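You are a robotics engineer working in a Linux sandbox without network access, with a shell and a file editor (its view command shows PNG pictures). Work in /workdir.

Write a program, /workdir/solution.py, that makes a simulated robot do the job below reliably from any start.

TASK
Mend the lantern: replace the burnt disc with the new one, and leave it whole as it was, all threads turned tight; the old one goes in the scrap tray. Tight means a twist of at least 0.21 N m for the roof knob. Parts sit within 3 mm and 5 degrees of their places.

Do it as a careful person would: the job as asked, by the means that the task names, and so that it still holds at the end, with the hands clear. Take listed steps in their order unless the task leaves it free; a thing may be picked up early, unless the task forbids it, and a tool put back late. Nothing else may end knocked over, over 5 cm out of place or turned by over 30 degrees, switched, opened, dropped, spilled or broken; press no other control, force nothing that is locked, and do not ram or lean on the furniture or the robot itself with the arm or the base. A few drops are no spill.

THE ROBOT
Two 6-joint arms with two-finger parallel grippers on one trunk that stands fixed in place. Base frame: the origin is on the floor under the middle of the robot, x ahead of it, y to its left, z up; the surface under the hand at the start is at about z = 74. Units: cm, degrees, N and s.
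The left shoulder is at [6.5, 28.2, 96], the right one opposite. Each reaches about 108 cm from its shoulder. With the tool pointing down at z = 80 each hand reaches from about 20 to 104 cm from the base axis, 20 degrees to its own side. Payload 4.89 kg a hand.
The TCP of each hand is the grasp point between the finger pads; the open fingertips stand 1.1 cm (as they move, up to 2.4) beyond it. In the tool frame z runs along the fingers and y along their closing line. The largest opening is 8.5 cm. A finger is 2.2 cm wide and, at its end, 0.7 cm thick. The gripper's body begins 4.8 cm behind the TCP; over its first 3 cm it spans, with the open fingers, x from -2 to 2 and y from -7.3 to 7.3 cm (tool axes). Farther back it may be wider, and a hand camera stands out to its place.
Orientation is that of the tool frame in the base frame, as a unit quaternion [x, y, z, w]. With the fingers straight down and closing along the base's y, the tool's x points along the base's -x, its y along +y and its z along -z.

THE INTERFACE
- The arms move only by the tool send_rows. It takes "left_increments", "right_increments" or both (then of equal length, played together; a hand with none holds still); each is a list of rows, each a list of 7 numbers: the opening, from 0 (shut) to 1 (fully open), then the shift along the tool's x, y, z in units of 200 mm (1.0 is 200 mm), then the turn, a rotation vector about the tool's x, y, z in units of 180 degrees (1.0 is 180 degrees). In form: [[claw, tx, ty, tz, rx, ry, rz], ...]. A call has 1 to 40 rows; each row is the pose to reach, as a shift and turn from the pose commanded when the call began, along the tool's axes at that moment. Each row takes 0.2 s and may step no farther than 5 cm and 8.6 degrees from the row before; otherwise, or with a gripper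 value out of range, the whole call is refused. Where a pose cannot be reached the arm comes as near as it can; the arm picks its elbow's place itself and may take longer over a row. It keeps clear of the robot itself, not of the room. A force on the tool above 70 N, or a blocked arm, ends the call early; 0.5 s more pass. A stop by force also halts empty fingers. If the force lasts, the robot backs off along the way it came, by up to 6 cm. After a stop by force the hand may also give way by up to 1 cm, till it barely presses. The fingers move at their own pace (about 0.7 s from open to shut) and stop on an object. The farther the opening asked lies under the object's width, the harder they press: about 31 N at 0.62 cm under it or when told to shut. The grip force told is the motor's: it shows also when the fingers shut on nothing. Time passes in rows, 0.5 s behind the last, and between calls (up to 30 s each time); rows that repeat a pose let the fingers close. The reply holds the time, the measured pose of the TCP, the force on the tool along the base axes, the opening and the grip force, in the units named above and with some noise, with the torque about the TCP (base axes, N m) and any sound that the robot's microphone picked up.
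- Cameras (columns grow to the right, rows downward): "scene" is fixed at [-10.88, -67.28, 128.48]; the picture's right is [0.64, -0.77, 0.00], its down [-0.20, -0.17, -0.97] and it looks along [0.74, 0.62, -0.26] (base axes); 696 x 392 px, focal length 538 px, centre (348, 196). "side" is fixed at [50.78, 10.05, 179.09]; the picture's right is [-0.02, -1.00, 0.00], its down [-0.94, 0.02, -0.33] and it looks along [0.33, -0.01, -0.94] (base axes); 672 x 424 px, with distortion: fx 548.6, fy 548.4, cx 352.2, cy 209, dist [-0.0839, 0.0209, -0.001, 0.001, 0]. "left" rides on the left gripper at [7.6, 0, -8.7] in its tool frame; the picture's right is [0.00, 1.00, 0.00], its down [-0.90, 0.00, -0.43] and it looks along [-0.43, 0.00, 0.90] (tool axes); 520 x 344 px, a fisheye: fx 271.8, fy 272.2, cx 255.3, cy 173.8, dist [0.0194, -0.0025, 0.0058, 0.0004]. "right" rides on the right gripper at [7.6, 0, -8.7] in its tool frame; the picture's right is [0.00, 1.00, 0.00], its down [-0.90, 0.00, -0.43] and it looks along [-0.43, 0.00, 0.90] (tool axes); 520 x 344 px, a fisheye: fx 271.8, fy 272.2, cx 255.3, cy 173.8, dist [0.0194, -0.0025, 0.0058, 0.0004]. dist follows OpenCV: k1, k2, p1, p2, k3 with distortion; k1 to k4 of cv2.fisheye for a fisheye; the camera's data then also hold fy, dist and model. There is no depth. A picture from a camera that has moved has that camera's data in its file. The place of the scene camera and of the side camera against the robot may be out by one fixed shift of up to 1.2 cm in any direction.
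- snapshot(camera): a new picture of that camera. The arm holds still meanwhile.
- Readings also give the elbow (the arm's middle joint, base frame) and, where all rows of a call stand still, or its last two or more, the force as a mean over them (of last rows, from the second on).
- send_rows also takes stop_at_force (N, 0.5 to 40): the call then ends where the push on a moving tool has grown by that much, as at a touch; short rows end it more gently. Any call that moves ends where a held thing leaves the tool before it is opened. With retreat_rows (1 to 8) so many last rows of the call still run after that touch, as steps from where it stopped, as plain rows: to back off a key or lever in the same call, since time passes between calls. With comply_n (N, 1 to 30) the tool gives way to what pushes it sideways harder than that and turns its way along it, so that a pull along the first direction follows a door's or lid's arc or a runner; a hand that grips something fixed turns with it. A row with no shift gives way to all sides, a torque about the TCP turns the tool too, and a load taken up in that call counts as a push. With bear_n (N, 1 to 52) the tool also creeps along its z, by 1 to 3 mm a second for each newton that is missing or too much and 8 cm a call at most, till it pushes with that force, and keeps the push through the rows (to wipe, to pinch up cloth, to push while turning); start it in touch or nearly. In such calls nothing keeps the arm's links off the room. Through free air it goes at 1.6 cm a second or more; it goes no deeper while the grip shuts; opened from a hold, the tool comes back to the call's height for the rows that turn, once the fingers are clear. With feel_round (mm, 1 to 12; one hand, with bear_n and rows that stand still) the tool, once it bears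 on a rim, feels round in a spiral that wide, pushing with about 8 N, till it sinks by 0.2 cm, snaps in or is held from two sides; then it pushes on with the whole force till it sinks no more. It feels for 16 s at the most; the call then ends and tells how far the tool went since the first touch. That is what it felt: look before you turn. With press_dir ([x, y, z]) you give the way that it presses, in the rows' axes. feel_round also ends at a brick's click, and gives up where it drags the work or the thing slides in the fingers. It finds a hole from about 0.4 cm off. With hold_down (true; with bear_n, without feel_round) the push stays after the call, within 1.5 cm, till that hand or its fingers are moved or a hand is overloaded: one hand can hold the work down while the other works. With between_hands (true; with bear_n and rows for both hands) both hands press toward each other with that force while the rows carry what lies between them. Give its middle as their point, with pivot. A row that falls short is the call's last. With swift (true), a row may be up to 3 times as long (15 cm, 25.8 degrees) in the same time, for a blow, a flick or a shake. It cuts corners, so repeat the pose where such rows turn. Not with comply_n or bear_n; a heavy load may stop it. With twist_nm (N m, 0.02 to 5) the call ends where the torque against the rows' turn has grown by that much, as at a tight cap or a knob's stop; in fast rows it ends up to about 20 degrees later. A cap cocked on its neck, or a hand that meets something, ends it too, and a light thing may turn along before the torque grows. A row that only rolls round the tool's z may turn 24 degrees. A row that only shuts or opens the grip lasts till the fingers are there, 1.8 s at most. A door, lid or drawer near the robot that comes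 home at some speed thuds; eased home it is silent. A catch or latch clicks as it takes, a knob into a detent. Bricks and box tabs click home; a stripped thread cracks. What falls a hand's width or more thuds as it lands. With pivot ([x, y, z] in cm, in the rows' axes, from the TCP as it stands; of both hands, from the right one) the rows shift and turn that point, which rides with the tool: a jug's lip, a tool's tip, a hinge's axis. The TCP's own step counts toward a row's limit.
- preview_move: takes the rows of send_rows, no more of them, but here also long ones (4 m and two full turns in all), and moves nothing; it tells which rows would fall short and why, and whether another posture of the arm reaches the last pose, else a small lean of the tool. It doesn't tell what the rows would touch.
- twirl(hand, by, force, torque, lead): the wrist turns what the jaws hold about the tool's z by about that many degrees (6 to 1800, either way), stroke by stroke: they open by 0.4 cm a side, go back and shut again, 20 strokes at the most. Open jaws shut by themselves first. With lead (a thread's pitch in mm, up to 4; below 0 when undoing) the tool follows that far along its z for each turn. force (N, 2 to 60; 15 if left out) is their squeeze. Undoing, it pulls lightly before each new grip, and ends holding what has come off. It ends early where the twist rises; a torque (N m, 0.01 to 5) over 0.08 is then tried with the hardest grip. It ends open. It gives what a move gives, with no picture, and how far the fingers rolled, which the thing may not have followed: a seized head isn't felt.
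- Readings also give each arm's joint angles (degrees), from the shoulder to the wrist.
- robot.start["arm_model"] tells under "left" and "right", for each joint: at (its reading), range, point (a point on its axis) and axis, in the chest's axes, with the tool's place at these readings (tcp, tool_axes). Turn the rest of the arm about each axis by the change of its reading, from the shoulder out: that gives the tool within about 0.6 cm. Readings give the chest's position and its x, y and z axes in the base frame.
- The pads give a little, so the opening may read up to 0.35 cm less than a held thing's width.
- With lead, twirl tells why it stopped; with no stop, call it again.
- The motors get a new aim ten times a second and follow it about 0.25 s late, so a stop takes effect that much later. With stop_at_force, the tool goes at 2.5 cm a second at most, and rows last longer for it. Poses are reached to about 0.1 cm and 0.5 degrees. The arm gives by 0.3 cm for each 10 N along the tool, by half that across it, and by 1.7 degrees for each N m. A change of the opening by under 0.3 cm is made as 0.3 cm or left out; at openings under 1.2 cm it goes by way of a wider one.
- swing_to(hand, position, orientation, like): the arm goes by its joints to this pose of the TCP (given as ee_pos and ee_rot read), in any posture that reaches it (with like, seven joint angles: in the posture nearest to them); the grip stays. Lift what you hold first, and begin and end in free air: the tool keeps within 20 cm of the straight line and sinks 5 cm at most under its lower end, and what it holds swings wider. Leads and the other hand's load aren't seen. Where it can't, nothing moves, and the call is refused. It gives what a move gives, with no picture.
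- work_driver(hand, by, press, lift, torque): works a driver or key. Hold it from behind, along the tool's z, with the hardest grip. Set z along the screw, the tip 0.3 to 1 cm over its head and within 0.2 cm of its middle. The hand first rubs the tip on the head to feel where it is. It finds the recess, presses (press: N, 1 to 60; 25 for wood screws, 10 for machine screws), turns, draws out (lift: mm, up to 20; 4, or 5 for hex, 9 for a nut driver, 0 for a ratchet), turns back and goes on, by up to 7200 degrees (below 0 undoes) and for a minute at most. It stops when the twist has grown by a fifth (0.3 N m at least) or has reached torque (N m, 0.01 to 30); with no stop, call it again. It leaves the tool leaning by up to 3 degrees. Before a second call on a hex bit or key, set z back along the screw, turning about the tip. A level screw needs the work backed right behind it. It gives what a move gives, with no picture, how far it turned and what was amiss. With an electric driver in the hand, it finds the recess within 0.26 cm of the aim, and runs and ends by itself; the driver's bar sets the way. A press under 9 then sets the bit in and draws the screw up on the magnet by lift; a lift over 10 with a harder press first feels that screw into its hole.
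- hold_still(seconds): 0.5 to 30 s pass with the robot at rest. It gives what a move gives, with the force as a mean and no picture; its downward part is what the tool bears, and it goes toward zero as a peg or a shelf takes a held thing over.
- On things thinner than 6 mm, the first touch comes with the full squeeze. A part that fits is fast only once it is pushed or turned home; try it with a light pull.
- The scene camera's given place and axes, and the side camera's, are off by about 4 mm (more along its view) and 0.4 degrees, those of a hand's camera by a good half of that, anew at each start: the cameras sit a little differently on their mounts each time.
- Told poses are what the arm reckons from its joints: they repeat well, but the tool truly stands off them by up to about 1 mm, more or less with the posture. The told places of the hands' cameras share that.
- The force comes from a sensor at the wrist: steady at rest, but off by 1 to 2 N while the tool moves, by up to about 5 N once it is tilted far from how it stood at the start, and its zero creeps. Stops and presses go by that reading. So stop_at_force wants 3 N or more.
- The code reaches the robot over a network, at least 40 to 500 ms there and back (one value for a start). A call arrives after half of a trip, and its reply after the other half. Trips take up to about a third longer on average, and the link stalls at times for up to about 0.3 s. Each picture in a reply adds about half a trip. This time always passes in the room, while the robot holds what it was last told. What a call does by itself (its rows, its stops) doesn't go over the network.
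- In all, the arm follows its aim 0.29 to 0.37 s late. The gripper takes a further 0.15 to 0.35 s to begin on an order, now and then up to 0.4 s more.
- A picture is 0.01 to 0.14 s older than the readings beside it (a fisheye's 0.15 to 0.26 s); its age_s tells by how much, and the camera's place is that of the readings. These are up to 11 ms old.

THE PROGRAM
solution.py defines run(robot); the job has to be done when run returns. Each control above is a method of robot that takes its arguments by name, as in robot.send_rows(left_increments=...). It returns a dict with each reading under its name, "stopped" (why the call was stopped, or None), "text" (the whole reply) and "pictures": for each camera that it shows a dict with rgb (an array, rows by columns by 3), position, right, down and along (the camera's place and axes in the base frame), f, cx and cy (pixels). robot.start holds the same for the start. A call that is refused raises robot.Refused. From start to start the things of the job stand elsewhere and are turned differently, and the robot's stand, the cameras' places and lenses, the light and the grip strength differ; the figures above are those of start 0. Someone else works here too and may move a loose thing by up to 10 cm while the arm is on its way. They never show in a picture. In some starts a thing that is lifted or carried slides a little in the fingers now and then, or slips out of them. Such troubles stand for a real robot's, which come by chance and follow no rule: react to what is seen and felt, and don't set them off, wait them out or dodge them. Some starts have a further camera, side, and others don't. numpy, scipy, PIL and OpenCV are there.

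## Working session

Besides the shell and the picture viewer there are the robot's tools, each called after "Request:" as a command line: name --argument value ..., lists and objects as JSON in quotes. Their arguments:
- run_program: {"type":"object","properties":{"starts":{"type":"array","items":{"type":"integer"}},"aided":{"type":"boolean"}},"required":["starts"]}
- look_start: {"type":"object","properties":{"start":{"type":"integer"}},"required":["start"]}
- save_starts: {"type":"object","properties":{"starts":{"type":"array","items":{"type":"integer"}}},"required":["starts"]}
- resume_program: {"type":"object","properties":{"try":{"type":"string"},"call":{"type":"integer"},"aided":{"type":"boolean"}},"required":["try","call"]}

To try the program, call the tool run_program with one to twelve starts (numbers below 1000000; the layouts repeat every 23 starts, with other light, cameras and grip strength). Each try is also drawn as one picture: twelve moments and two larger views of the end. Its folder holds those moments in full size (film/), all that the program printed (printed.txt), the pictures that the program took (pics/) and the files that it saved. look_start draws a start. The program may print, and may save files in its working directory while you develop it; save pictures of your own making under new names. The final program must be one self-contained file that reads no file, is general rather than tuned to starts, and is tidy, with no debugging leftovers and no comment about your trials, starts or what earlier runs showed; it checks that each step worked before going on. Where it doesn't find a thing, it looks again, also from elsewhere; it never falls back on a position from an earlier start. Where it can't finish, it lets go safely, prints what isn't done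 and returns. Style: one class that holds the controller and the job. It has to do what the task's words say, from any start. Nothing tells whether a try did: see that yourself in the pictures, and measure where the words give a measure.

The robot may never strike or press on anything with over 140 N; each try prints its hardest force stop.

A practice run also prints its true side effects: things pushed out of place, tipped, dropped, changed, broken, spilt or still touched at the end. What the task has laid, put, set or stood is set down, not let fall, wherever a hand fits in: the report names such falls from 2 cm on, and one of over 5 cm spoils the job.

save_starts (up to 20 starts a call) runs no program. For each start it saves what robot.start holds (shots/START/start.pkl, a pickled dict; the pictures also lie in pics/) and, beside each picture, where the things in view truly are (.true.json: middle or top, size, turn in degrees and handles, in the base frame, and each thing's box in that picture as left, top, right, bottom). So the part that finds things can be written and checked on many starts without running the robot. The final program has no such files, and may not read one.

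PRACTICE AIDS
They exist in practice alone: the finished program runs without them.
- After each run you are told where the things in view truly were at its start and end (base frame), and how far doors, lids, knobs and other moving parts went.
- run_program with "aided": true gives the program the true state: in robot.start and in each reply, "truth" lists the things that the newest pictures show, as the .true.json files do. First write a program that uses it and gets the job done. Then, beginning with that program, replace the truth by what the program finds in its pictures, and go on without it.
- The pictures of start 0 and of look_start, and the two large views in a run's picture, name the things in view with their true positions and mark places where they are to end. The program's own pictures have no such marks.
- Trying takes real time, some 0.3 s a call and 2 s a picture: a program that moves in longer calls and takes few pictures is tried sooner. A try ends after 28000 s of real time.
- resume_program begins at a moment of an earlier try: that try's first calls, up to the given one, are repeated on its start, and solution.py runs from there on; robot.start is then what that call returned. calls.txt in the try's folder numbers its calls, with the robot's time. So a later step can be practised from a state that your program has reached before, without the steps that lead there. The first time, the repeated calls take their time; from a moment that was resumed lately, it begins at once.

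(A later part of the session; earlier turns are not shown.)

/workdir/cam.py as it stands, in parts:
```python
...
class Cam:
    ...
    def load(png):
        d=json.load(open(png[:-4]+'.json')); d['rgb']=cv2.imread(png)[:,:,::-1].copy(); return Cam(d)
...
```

View /workdir/v/a.png

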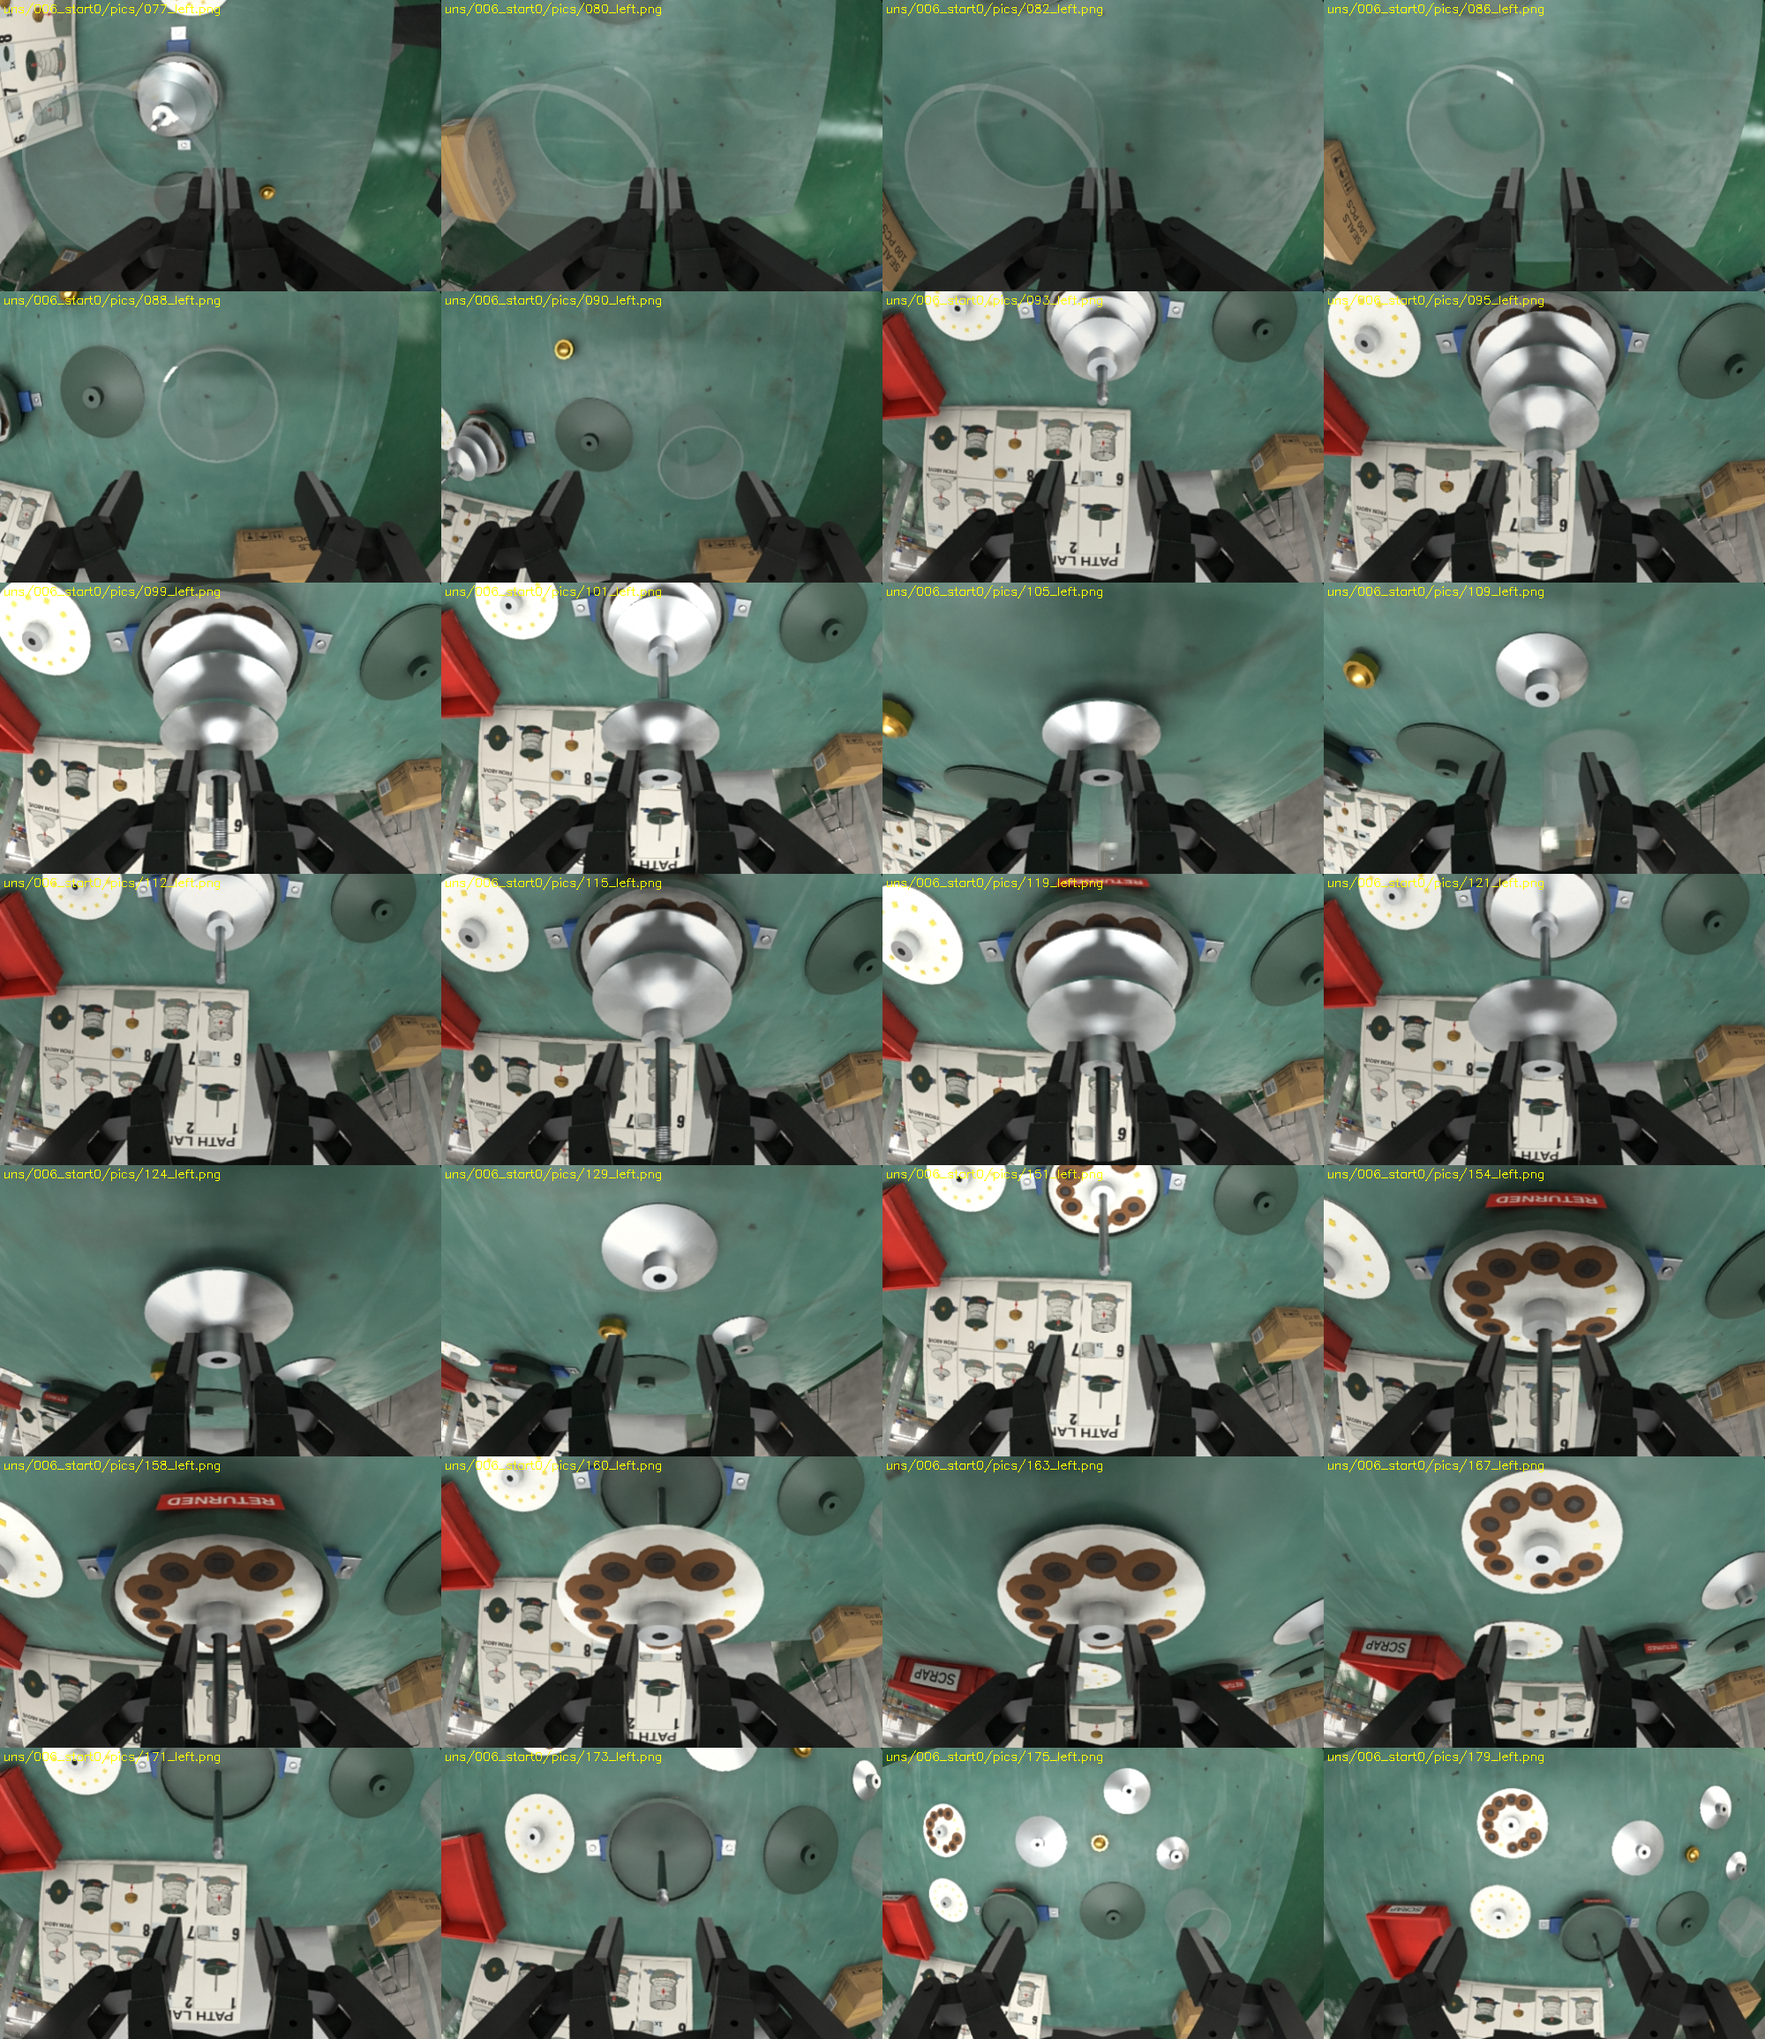

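```bash
cd /workdir; cat > crop.py <<'E'
import sys,cv2,numpy as np
# crop.py out cols file:x0,y0,x1,y1 ...
out=sys.argv[1]; cols=int(sys.argv[2]); T=[]
for a in sys.argv[3:]:
    f,b=a.split(':'); x0,y0,x1,y1=map(int,b.split(','))
    im=cv2.imread(f)[y0:y1,x0:x1]; k=min(640/im.shape[1],520/im.shape[0])
    im=cv2.resize(im,None,fx=k,fy=k,interpolation=cv2.INTER_CUBIC); t=np.zeros((520,640,3),np.uint8); t[:min(520,im.shape[0]),:min(640,im.shape[1])]=im[:520,:640]; T.append(t)
while len(T)%cols: T.append(np.zeros_like(T[0]))
cv2.imwrite(out,np.vstack([np.hstack(T[i:i+cols]) for i in range(0,len(T),cols)]))
E
P=runs/006_start0/pics; python3 crop.py v/a.png 3 $P/099_left.png:170,110,350,330 $P/124_left.png:160,110,360,260 $P/160_left.png:125,60,395,240 $P/171_left.png:170,0,350,150 $P/173_left.png:170,40,350,200 runs/003_start0/pics/009_left.png:200,160,320,280
```

```text
(no output)
```

View /workdir/v/a.png

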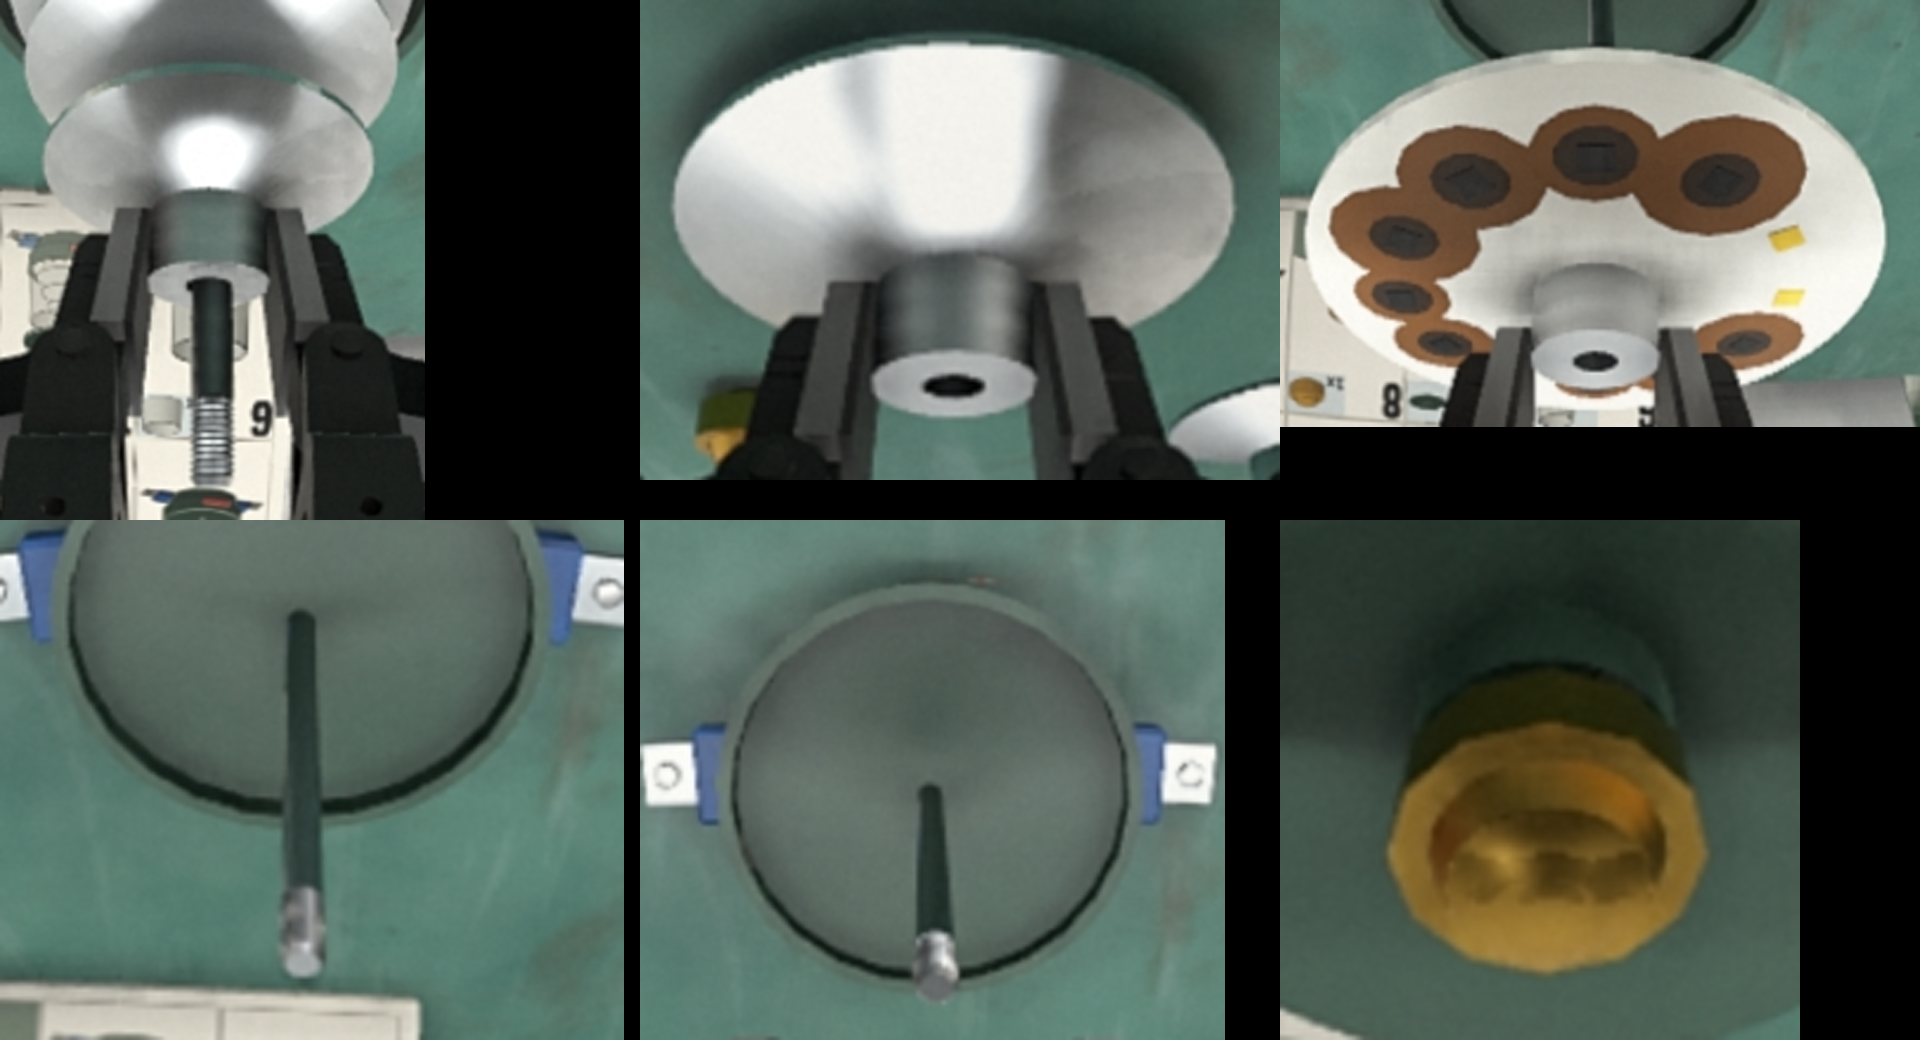

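```bash
cd /workdir; cat > c1.py <<'E'
import pickle, numpy as np
from scipy.spatial.transform import Rotation as Rot
np.set_printoptions(precision=3,suppress=True,linewidth=160)
for s in range(20):
    st=pickle.load(open(f'shots/{s}/start.pkl','rb'))
    o=[]
    for h in ('left','right'):
        p=np.array(st[h+'_ee_pos']); R=Rot.from_quat(st[h+'_ee_rot']).as_matrix(); c=st['pictures'][h]
        o+= [R.T@(c['position']-p), R.T@c['along']]
    c=st['pictures']['left']
    print(s,*o,c['f'],c['cx'],c['cy'],c['rgb'].shape[:2],c.get('model'))
E
python3 c1.py
```

```text
0 [ 7.51  -0.007 -8.57 ] [-0.43  -0.     0.903] [ 7.583  0.072 -8.765] [-0.429 -0.001  0.903] 271.8 255.3 173.8 (344, 520) fisheye
1 [ 7.53   0.005 -8.58 ] [-0.43   0.     0.903] [ 7.623  0.045 -8.775] [-0.429  0.001  0.903] 271.8 255.3 173.8 (344, 520) fisheye
2 [ 7.543 -0.047 -8.565] [-0.43   0.002  0.903] [ 7.6   0.05 -8.77] [-0.429  0.001  0.903] 271.8 255.3 173.8 (344, 520) fisheye
3 [ 7.553 -0.015 -8.585] [-0.43   0.001  0.903] [ 7.583  0.052 -8.765] [-0.43   0.001  0.903] 271.8 255.3 173.8 (344, 520) fisheye
4 [ 7.557 -0.02  -8.575] [-0.43  -0.001  0.903] [ 7.61  0.07 -8.79] [-0.43   0.001  0.903] 271.8 255.3 173.8 (344, 520) fisheye
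5 [ 7.55 -0.03 -8.57] [-0.43   0.     0.903] [ 7.61  0.08 -8.77] [-0.431 -0.     0.902] 271.8 255.3 173.8 (344, 520) fisheye
6 [ 7.53 -0.03 -8.56] [-0.429 -0.001  0.903] [ 7.6   0.07 -8.77] [-0.43   0.     0.903] 271.8 255.3 173.8 (344, 520) fisheye
7 [ 7.543 -0.05  -8.575] [-0.429  0.001  0.903] [ 7.63  0.06 -8.77] [-0.43   0.001  0.903] 271.8 255.3 173.8 (344, 520) fisheye
8 [ 7.557 -0.    -8.595] [-0.432  0.001  0.902] [ 7.6    0.045 -8.77 ] [-0.431 -0.     0.902] 271.8 255.3 173.8 (344, 520) fisheye
9 [ 7.56  -0.027 -8.58 ] [-0.431  0.     0.903] [ 7.668  0.09  -8.795] [-0.431 -0.001  0.902] 271.8 255.3 173.8 (344, 520) fisheye
10 [ 7.56 -0.01 -8.57] [-0.431 -0.001  0.902] [ 7.608  0.08  -8.745] [-0.432  0.     0.902] 271.8 255.3 173.8 (344, 520) fisheye
11 [ 7.58   0.008 -8.58 ] [-0.431 -0.002  0.902] [ 7.62  0.08 -8.76] [-0.431 -0.001  0.902] 271.8 255.3 173.8 (344, 520) fisheye
12 [ 7.58  -0.017 -8.56 ] [-0.431  0.001  0.903] [ 7.632  0.078 -8.785] [-0.43   0.     0.903] 271.8 255.3 173.8 (344, 520) fisheye
13 [ 7.55 -0.04 -8.57] [-0.431 -0.     0.902] [ 7.612  0.05  -8.765] [-0.431  0.     0.902] 271.8 255.3 173.8 (344, 520) fisheye
14 [ 7.55 -0.03 -8.56] [-0.431 -0.     0.902] [ 7.582  0.08  -8.775] [-0.43  -0.     0.903] 271.8 255.3 173.8 (344, 520) fisheye
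15 [ 7.58  -0.055 -8.57 ] [-0.432  0.002  0.902] [ 7.62   0.078 -8.76 ] [-0.432 -0.001  0.902] 271.8 255.3 173.8 (344, 520) fisheye
16 [ 7.55 -0.02 -8.6 ] [-0.43   0.001  0.903] [ 7.612  0.08  -8.805] [-0.43   0.     0.903] 271.8 255.3 173.8 (344, 520) fisheye
17 [ 7.533 -0.02  -8.615] [-0.428 -0.001  0.904] [ 7.61  0.07 -8.79] [-0.428  0.001  0.904] 271.8 255.3 173.8 (344, 520) fisheye
18 [ 7.56 -0.02 -8.56] [-0.43   0.001  0.903] [ 7.61  0.07 -8.79] [-0.431  0.002  0.902] 271.8 255.3 173.8 (344, 520) fisheye
19 [ 7.523 -0.037 -8.565] [-0.429 -0.001  0.903] [ 7.61  0.07 -8.78] [-0.43  -0.001  0.903] 271.8 255.3 173.8 (344, 520) fisheye
```

View /workdir/v/left.png

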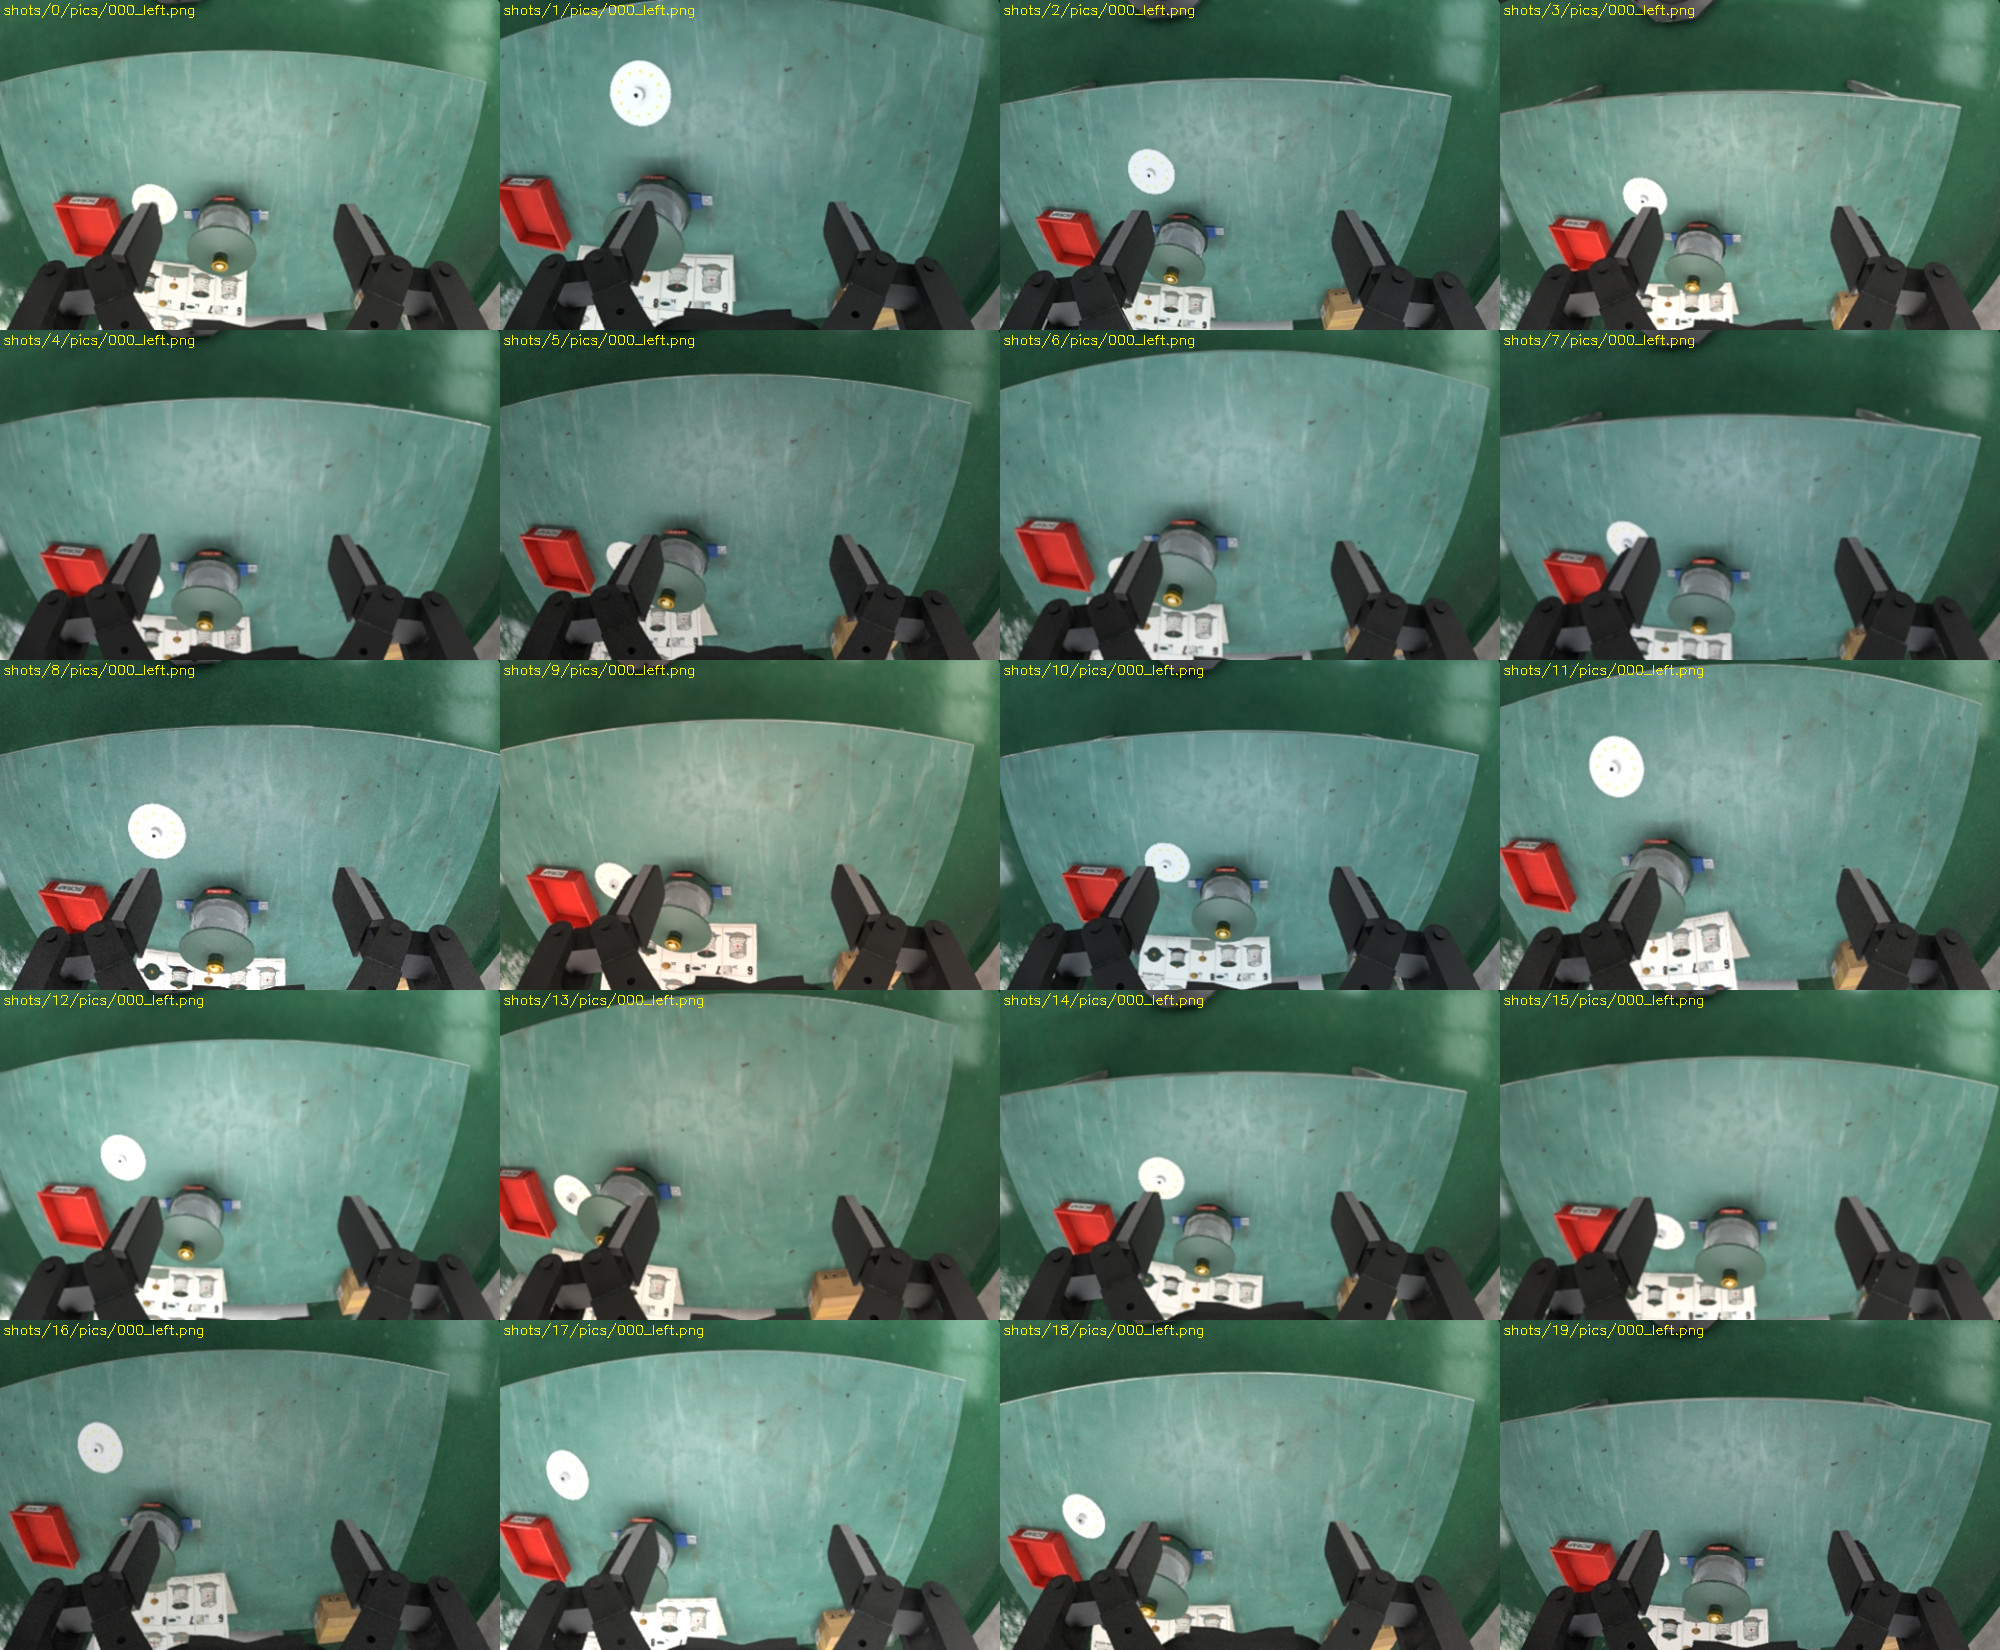

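```bash
cd /workdir; cat > base.py <<'E'
import numpy as np, cv2, time, pickle
from scipy.spatial.transform import Rotation as Rot
np.set_printoptions(precision=3, suppress=True, linewidth=160)
DOWN = np.diag([-1., 1., -1.])
def tool(yaw=0., tilt=0.):
    return Rot.from_euler('ZY', [yaw, -tilt], degrees=True).as_matrix() @ DOWN
class B:
    def __init__(s, robot):
        s.robot = robot; s.r = robot.start
        s.claw = {h: (min(1,s.r[h+'_grip_width']/8.5) if s.r[h+'_finger_force']<5 else 0.0) for h in ('left','right')}
        s.cmd = {h: s.pose(h) for h in ('left','right')}
    def pose(s, h):
        return np.array(s.r[h+'_ee_pos']), Rot.from_quat(s.r[h+'_ee_rot']).as_matrix()
    def rep(s, h, tag=''):
        r = s.r; p, R = s.pose(h)
        print(tag, 't', r['time_s'], p, 'z', R[:,2], 'yaw %.1f'%np.degrees(np.arctan2(-R[0,1], R[1,1])), 'F', r.get(h+'_mean force',r[h+'_force']), 'T', r[h+'_wrist_torque'], 'w', r[h+'_grip_width'], r[h+'_finger_force'], (r['stopped'] or '')[:70])
    def send(s, h, rows, **kw):
        s.r = s.robot.send_rows(**{h+'_increments': [list(map(float, r)) for r in rows]}, **kw); return s.r
    def sync(s,h): s.cmd[h]=s.pose(h)
    def move(s, h, p=None, R=None, claw=None, step=3., hold=0, **kw):
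        p0, R0 = s.cmd[h]
        p = p0 if p is None else np.array(p, float); R = R0 if R is None else R
        if claw is not None: s.claw[h] = claw
        d = R0.T @ (p-p0); rv = Rot.from_matrix(R0.T @ R).as_rotvec(degrees=True)
        n = int(max(1, np.ceil(np.linalg.norm(d)/step), np.ceil(np.linalg.norm(rv)/8)))
        assert n+hold<=40
        rows = [[s.claw[h], *(d*k/n/20), *(rv*k/n/180)] for k in range(1, n+1)]
        rows += [rows[-1]]*hold
        s.send(h, rows, **kw); s.cmd[h]=(p,R)
        if s.r['stopped'] or 'bear_n' in kw or 'comply_n' in kw: s.sync(h)
        return s.r['stopped']
    def fine(s,h,p,R,**kw):
        s.move(h,p,R,hold=1,**kw)
        for i in range(3):
            if np.linalg.norm(s.pose(h)[0]-p)<0.03: break
            print('   fix',s.pose(h)[0]-p); s.sync(h); s.move(h,p,R,hold=1)
    def rel(s, h, d, step=1., hold=0, **kw):
        return s.move(h, s.cmd[h][0]+np.array(d), None, step=step, hold=hold, **kw)
    def grip(s, h, c):
        s.claw[h] = c
        return s.send(h, [[c,0,0,0,0,0,0]])
    def snap(s, c):
        s.sr = s.robot.snapshot(camera=c); return s.sr['pictures'][c]
    def tr(s,*names):
        for t in s.sr.get('truth',[]):
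            if any(n in t['name'] for n in names): print('   T',t['name'],t.get('centre'),t.get('yaw'),t.get('tilt'))
    def extra(s):
        print([l for l in s.r['text'].split('\n') if not l.startswith(('left','right','chest','time'))])
E
cat > e1.py <<'E'
def run(robot):
    b = B(robot); L='left'
    R=tool(0,30)
    off=R@np.array([0.3,0,2.0])
    def at(x,y,z): return np.array([x,y,z])-off
    b.claw[L]=0
    z=1.8
    b.fine(L,at(86,25,93+z),R); b.snap(L); b.tr('large')
    for dx,dy in [(0,0),(0,.15),(0,.25),(0,.35),(0,.5),(0.1,.15),(.2,.15),(.3,.15),(-.1,.15),(-.2,.15),(-.3,.15)]:
        b.fine(L,at(86+dx,25+dy,92.2+z),R)
        b.move(L,at(86+dx,25+dy,89.5+z),R,step=0.25,stop_at_force=5); b.rep(L,f'{dx},{dy}')
        b.rel(L,[0,0,92.5+z-(b.cmd[L][0]+off)[2]])
    for dx,dy in [(0.3,0.4),(-.4,.15)]:
        b.fine(L,at(86+dx,25+dy,91.9+z),R)
        b.move(L,hold=3,bear_n=8,feel_round=6,press_dir=list(R.T@[0,0,-1])); b.rep(L,f'feel {dx},{dy}'); b.extra()
        b.snap(L); b.tr('large')
        b.rel(L,[0,0,-2],step=.3,stop_at_force=6);b.rep(L)
        b.rel(L,[0,0,92.5+z-(b.cmd[L][0]+off)[2]])
E
cat base.py e1.py > solution.py; grep -n "374.5" runs/006_start0/calls.txt
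```

```text
121:121 374.5 s send_rows
122:122 374.5 s snapshot
```

Request:
resume_program --try "006_start0" --call 121 --aided true

```text
start 0: the program ran to its end; ended at 499 s after 84 calls; force stops 0; side effects: ln large is still touched; picture: runs/007_start0/film.png
truly, at the start (base frame, cm): new disc middle [83.5, 6.6, 74.9], turned -160.0 degrees; large louvre middle [86.0, 25.0, 81.1], turned -90.0 degrees; medium louvre middle [86.0, 25.0, 83.7], turned -90.0 degrees; small louvre middle [86.0, 25.0, 86.3], turned -90.0 degrees; lantern globe middle [86.0, 25.0, 83.0], turned -90.0 degrees; lantern roof middle [86.0, 25.0, 89.1], turned -90.0 degrees; roof knob middle [86.0, 25.0, 91.5], turned -90.0 degrees; burnt disc middle [86.0, 25.0, 78.9], turned -90.0 degrees; scrap tray top [91.0, -13.5, 74.4], turned -90.0 degrees
truly, at the end (base frame, cm): new disc middle [83.5, 6.6, 74.9], turned -160.0 degrees; large louvre middle [86.0, 25.0, 93.8], turned -90.0 degrees; medium louvre middle [60.1, 49.9, 75.3], turned -91.0 degrees; small louvre middle [72.1, 59.9, 75.3], turned -90.0 degrees; lantern globe middle [85.9, 65.8, 78.7], turned -91.0 degrees; lantern roof middle [86.0, 47.8, 75.3], turned -90.0 degrees; roof knob middle [70.1, 44.8, 75.1], turned -90.0 degrees; burnt disc middle [86.0, 25.0, 78.9], turned -90.0 degrees; scrap tray top [91.0, -13.5, 74.4], turned -90.0 degrees; lantern leaflet middle [114.0, 8.8, 87.3], turned -94.0 degrees; scrap tray middle [91.0, -13.5, 76.7], turned -90.0 degrees
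-0.052]
   fix [ 0.04  -0.03  -0.002]
   fix [-0.09   0.     0.018]
0.2,0.15 t 433.6 [85.55 25.16 95.07] z [ 0.499 -0.002 -0.867] yaw -0.0 F [0.3, -0.5, 1.3] T [0.02, 0.03, 0.02] w 2.39 31.0 stopped in row 6 (left hand): the force on the tool changed by as much
   fix [-0.01   0.01  -0.072]
0.3,0.15 t 439.0 [85.55 25.14 95.07] z [ 0.504  0.004 -0.864] yaw 0.1 F [0.4, -0.3, 1.7] T [0.01, 0.07, 0.0] w 2.39 30.5 stopped in row 7 (left hand): the force on the tool changed by as much
   fix [-0.05  -0.03   0.008]
   fix [ 0.06   0.03  -0.032]
   fix [-0.04  -0.03   0.058]
-0.1,0.15 t 447.8 [85.16 25.18 93.52] z [ 0.499 -0.002 -0.867] yaw -0.0 F [0.6, -0.4, 1.7] T [0.02, 0.06, 0.01] w 2.39 31.2 stopped in row 11 (left hand): the force on the tool changed by as muc
   fix [-0.03   0.04  -0.032]
   fix [ 0.01  -0.05  -0.062]
   fix [0.    0.    0.098]
-0.2,0.15 t 455.6 [85.02 25.18 95.06] z [ 0.502 -0.002 -0.865] yaw -0.0 F [0.6, -0.5, 0.9] T [0.03, 0.0, 0.04] w 2.39 31.0 stopped in row 6 (left hand): the force on the tool changed by as much
   fix [ 0.05  -0.05  -0.012]
   fix [-0.02   0.08  -0.022]
   fix [-0.03  -0.07   0.068]
-0.3,0.15 t 463.1 [85.01 25.16 95.07] z [ 0.502  0.002 -0.865] yaw 0.0 F [0.1, -0.5, 1.9] T [0.04, 0.01, 0.03] w 2.39 31.2 stopped in row 6 (left hand): the force on the tool changed by as much
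   fix [-0.07   0.    -0.032]
   fix [ 0.08  -0.01   0.078]
   fix [ 0.02   0.09  -0.072]
feel 0.3,0.4 t 475.3 [85.27 25.23 93.44] z [ 0.513 -0.005 -0.858] yaw 0.0 F [-0.15, -0.36, 5.78] T [-0.03, 0.04, 0.0] w 2.39 30.7 stopped in row 4 (left hand): it sank and bears again, or is held from
['the left tool went since the first touch: [-0.28, -0.1, -1.61]', 'stopped in row 4 (left hand): it sank and bears again, or is held from two sides; the commanded pose is now the measured one']
   T large louvre [86.1, 25.1, 91.1] -90.0 1
 t 476.6 [85.26 25.23 93.44] z [ 0.513 -0.003 -0.858] yaw 0.0 F [0.5, 0.2, 0.9] T [-0.05, -0.02, -0.01] w 2.39 31.2 stopped in row 3 (left hand): the force on the tool changed by as much
   fix [ 0.03  -0.02   0.048]
   fix [ 0.05  -0.01  -0.072]
   fix [-0.04   0.05   0.068]
feel -0.4,0.15 t 493.8 [85.28 25.19 87.56] z [ 0.509 -0.008 -0.861] yaw -0.1 F [0.4, -0.42, 2.3] T [-0.02, 0.11, -0.02] w 2.39 30.8 
['the left tool went since the first touch: [0.39, 0.08, -7.53]']
   T large louvre [86.1, 25.0, 85.2] -90.0 1
 t 496.1 [85.31 25.19 85.57] z [ 0.509 -0.008 -0.861] yaw -0.1 F [0.3, -0.2, 0.3] T [0.0, 0.17, 0.0] w 2.39 31.4
```

```bash
cd /workdir; cut -c1-200 runs/007_start0/printed.txt | head -20
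```

```text
   fix [-0.04   0.01   0.018]
   fix [ 0.13  -0.03   0.008]
   T large louvre [86.0, 24.9, 94.3] -89.0 0
   fix [-0.02  -0.02  -0.032]
   fix [-0.01  -0.01  -0.052]
   fix [-0.09   0.06   0.058]
0,0 t 384.4 [85.33 24.91 95.1 ] z [ 0.5   -0.002 -0.866] yaw -0.0 F [0.4, -0.3, 1.4] T [0.03, 0.07, 0.0] w 2.39 30.8 stopped in row 7 (left hand): the force on the tool changed by as much
   fix [-0.03   0.08   0.028]
   fix [ 0.05   0.    -0.052]
   fix [-0.02  -0.03   0.028]
0,0.15 t 393.1 [85.22 25.16 93.14] z [ 0.5   -0.002 -0.866] yaw -0.0 F [0.4, -0.8, -0.2] T [0.08, 0.07, 0.03] w 2.39 30.7 
   fix [-0.11   0.01  -0.032]
   fix [ 0.04   0.    -0.042]
   fix [ 0.05   0.    -0.002]
0,0.25 t 401.8 [85.25 25.24 93.48] z [ 0.502 -0.004 -0.865] yaw -0.1 F [0.5, -0.5, 4.7] T [0.05, 0.11, 0.05] w 2.39 30.7 
   fix [-0.04  -0.02   0.038]
   fix [ 0.03   0.04  -0.002]
   fix [-0.04  -0.01  -0.012]
0,0.35 t 409.7 [85.31 25.36 95.09] z [ 0.495  0.003 -0.869] yaw -0.1 F [0.9, 0.2, 1.5] T [-0.04, 0.14, -0.03] w 2.39 30.5 stopped in row 6 (left hand): the force on the tool changed by as much
   fix [-0.03  -0.04  -0.032]
```

```bash
cd /workdir; cat > e1.py <<'E'
def run(robot):
    b = B(robot); L='left'
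    c=np.array([86,25.13,92.9])
    b.move(L,c,tool(),claw=0.5)
    for i in range(3): b.r=robot.hold_still(seconds=0.5); b.rep(L,'hold')
    for i in range(3): b.move(L); b.rep(L,'zero')
    b.move(L,c,tool(-150)); b.rep(L)
    def roll(deg,dz,claw,extra=(),step=23.5,pre=True,**kw):
        n=int(np.ceil(abs(deg)/step))
        # tool z is down: +deg about base z = -deg about tool z
        rows=[[claw,0,0,0,0,0,0]] if pre else []
        for k in range(1,n+1):
            a=-deg*k/n; a=(a+180)%360-180
            rows.append([claw,0,0,-dz*k/n/20,0,0,a/180])
        last=rows[-1]
        for e in extra: rows.append([claw,0,0,last[3]-e/20,0,0,last[6]])
        b.claw[L]=claw
        b.send(L,rows,**kw)
        p,R=b.cmd[L]; b.cmd[L]=(p+[0,0,dz+(extra[-1] if len(extra) else 0)],Rot.from_euler('z',deg,degrees=True).as_matrix()@R)
        if b.r['stopped'] or 'bear_n' in kw: b.sync(L)
    for i in range(10):
        roll(300,0.104,0,extra=[.2,.2,.2]); b.rep(L,f'undo {i}')
        if b.r['left_mean force'][2]>-2: break
        b.rel(L,[0,0,-.2]); roll(-300,0,0.5); b.rep(L,'   back')
    b.rel(L,[0,0,1.5]); b.rep(L); b.snap(L); b.tr('knob')
    for dx in (0.35,0.25,0.15,0):
        b.move(L,[86+dx,25.13,94.3],tool(150),hold=1)
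        b.rel(L,[0,0,-1.5],step=.15,stop_at_force=4); b.rep(L,f'down {dx}')
    b.snap(L); b.tr('knob')
    for i in range(10):
        roll(-300,-0.104,0,extra=[0,0],twist_nm=0.1,**(dict(bear_n=4) if i==0 else {})); b.rep(L,f'do {i}'); b.extra()
        if b.r['stopped']: break
        if i==0:
            b.rel(L,[0,0,.25],hold=2); b.rep(L,'pull'); b.rel(L,[0,0,-.25]); b.snap(L); b.tr('knob')
        roll(300,0,0.5); b.rep(L,'   back')
    b.snap(L); b.tr('knob')
    for i in range(8):
        roll(-3,0,0,extra=[0,0,0],step=1,pre=False); b.rep(L,'tight')
        if abs(b.r['left_wrist_torque'][2])>0.35: break
    b.grip(L,0.6); b.rel(L,[0,0,4]); b.snap(L)
E
cat base.py e1.py > solution.py
```

```text
(no output)
```

Request:
resume_program --try "003_start0" --call 7 --aided true

```text
start 0: the program ran to its end; ended at 88 s after 43 calls; force stops 0; side effects: none; picture: runs/008_start0/film.png
truly, at the start (base frame, cm): new disc middle [83.5, 6.6, 74.9], turned -160.0 degrees; large louvre middle [86.0, 25.0, 81.1], turned -90.0 degrees; medium louvre middle [86.0, 25.0, 83.7], turned -90.0 degrees; small louvre middle [86.0, 25.0, 86.3], turned -90.0 degrees; lantern globe middle [86.0, 25.0, 83.0], turned -90.0 degrees; lantern roof middle [86.0, 25.0, 89.1], turned -90.0 degrees; roof knob middle [86.0, 25.0, 91.5], turned -90.0 degrees; burnt disc middle [86.0, 25.0, 78.9], turned -90.0 degrees; scrap tray top [91.0, -13.5, 74.4], turned -90.0 degrees
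truly, at the end (base frame, cm): new disc middle [83.5, 6.6, 74.9], turned -160.0 degrees; large louvre middle [86.0, 25.0, 81.1], turned -90.0 degrees; medium louvre middle [86.0, 25.0, 83.7], turned -90.0 degrees; small louvre middle [86.0, 25.0, 86.3], turned -90.0 degrees; lantern globe middle [86.0, 25.0, 83.0], turned -90.0 degrees; lantern roof middle [86.0, 25.0, 89.1], turned -90.0 degrees; roof knob middle [86.0, 25.0, 91.5], turned -106.0 degrees; burnt disc middle [86.0, 25.0, 78.9], turned -90.0 degrees; scrap tray top [91.0, -13.5, 74.4], turned -90.0 degrees; lantern leaflet middle [114.0, 8.8, 87.3], turned -94.0 degrees; scrap tray middle [91.0, -13.5, 76.7], turned -90.0 degrees
w 5 (left hand): the force on the tool changed by as much
down 0.15 t 42.5 [85.98 25.19 93.58] z [-0.008  0.002 -1.   ] yaw 149.9 F [-0.9, -0.3, 0.2] T [0.05, 0.04, -0.03] w 3.2 30.7 stopped in row 4 (left hand): the force on the tool changed by as much
down 0 t 45.6 [85.97 25.19 93.58] z [-0.002  0.001 -1.   ] yaw 149.9 F [-1.2, 0.0, -1.8] T [0.07, 0.05, -0.02] w 3.2 31.4 stopped in row 7 (left hand): the force on the tool changed by as much
   T roof knob [86.0, 25.0, 91.7] 150.0 0
do 0 t 52.8 [85.96 25.11 93.46] z [-0.001 -0.002 -1.   ] yaw -150.1 F [-3.98, -0.87, 3.66] T [0.09, 0.06, 0.03] w 3.2 30.4 
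[]
pull t 54.1 [85.96 25.11 93.46] z [-0.001 -0.002 -1.   ] yaw -150.1 F [-0.46, -0.45, 0.55] T [0.11, 0.02, -0.01] w 3.2 31.1 
   T roof knob [86.0, 25.0, 91.6] -150.0 0
   back t 58.9 [85.99 25.14 93.22] z [ 0.001  0.002 -1.   ] yaw 150.0 F [0.6, -0.4, 0.9] T [0.05, 0.09, 0.0] w 4.21 0.1 
do 1 t 64.2 [86.01 25.15 93.13] z [-0.002  0.001 -1.   ] yaw -150.0 F [0.3, -0.51, 0.68] T [-0.18, -0.13, -0.04] w 2.96 31.1 
[]
   back t 68.2 [86.01 25.14 93.13] z [-0.004 -0.001 -1.   ] yaw 149.9 F [-0.1, -0.5, 0.1] T [0.06, 0.01, 0.0] w 4.32 0.1 
do 2 t 69.7 [86.02 25.15 93.14] z [-0.002  0.001 -1.   ] yaw 148.3 F [0.0, -0.2, 0.6] T [0.07, 0.07, -0.1] w 3.17 31.0 stopped in row 3 (left hand): the torque grew by the amount asked; the
['stopped in row 3 (left hand): the torque grew by the amount asked; the commanded pose is now the measured one']
   T roof knob [86.0, 25.0, 91.5] -84.0 0
tight t 71.7 [86.02 25.15 93.14] z [-0.002  0.001 -1.   ] yaw 145.8 F [-0.11, -0.56, 0.38] T [-0.13, 0.18, 0.09] w 3.17 31.0 
tight t 73.7 [86.02 25.15 93.13] z [-0.003 -0.001 -1.   ] yaw 143.0 F [-0.02, -0.6, 0.16] T [0.27, -0.22, 0.12] w 3.17 30.9 
tight t 75.6 [86.02 25.15 93.13] z [-0.003 -0.001 -1.   ] yaw 140.2 F [0.26, -0.19, 1.09] T [-0.15, 0.28, 0.11] w 3.17 31.2 
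tight t 77.5 [86.02 25.15 93.13] z [-0.003 -0.001 -1.   ] yaw 137.2 F [0.19, -0.35, 0.94] T [-0.15, 0.28, 0.13] w 3.17 31.0 
tight t 79.5 [86.02 25.14 93.13] z [-0.002  0.001 -1.   ] yaw 133.9 F [0.57, -0.31, 0.97] T [-0.11, 0.3, 0.18] w 3.17 30.5 
tight t 81.4 [86.02 25.14 93.12] z [-0.003 -0.001 -1.   ] yaw 131.3 F [0.33, -0.79, 0.58] T [0.21, -0.21, 0.26] w 3.17 30.5 
tight t 83.3 [86.02 25.14 93.12] z [-0.003 -0.001 -1.   ] yaw 128.4 F [0.47, -0.14, 0.8] T [0.13, -0.1, 0.24] w 3.17 32.0 
tight t 85.3 [86.02 25.15 93.12] z [-0.002  0.001 -1.   ] yaw 125.5 F [0.43, -0.28, 0.96] T [-0.08, 0.34, 0.21] w 3.17 30.5
```

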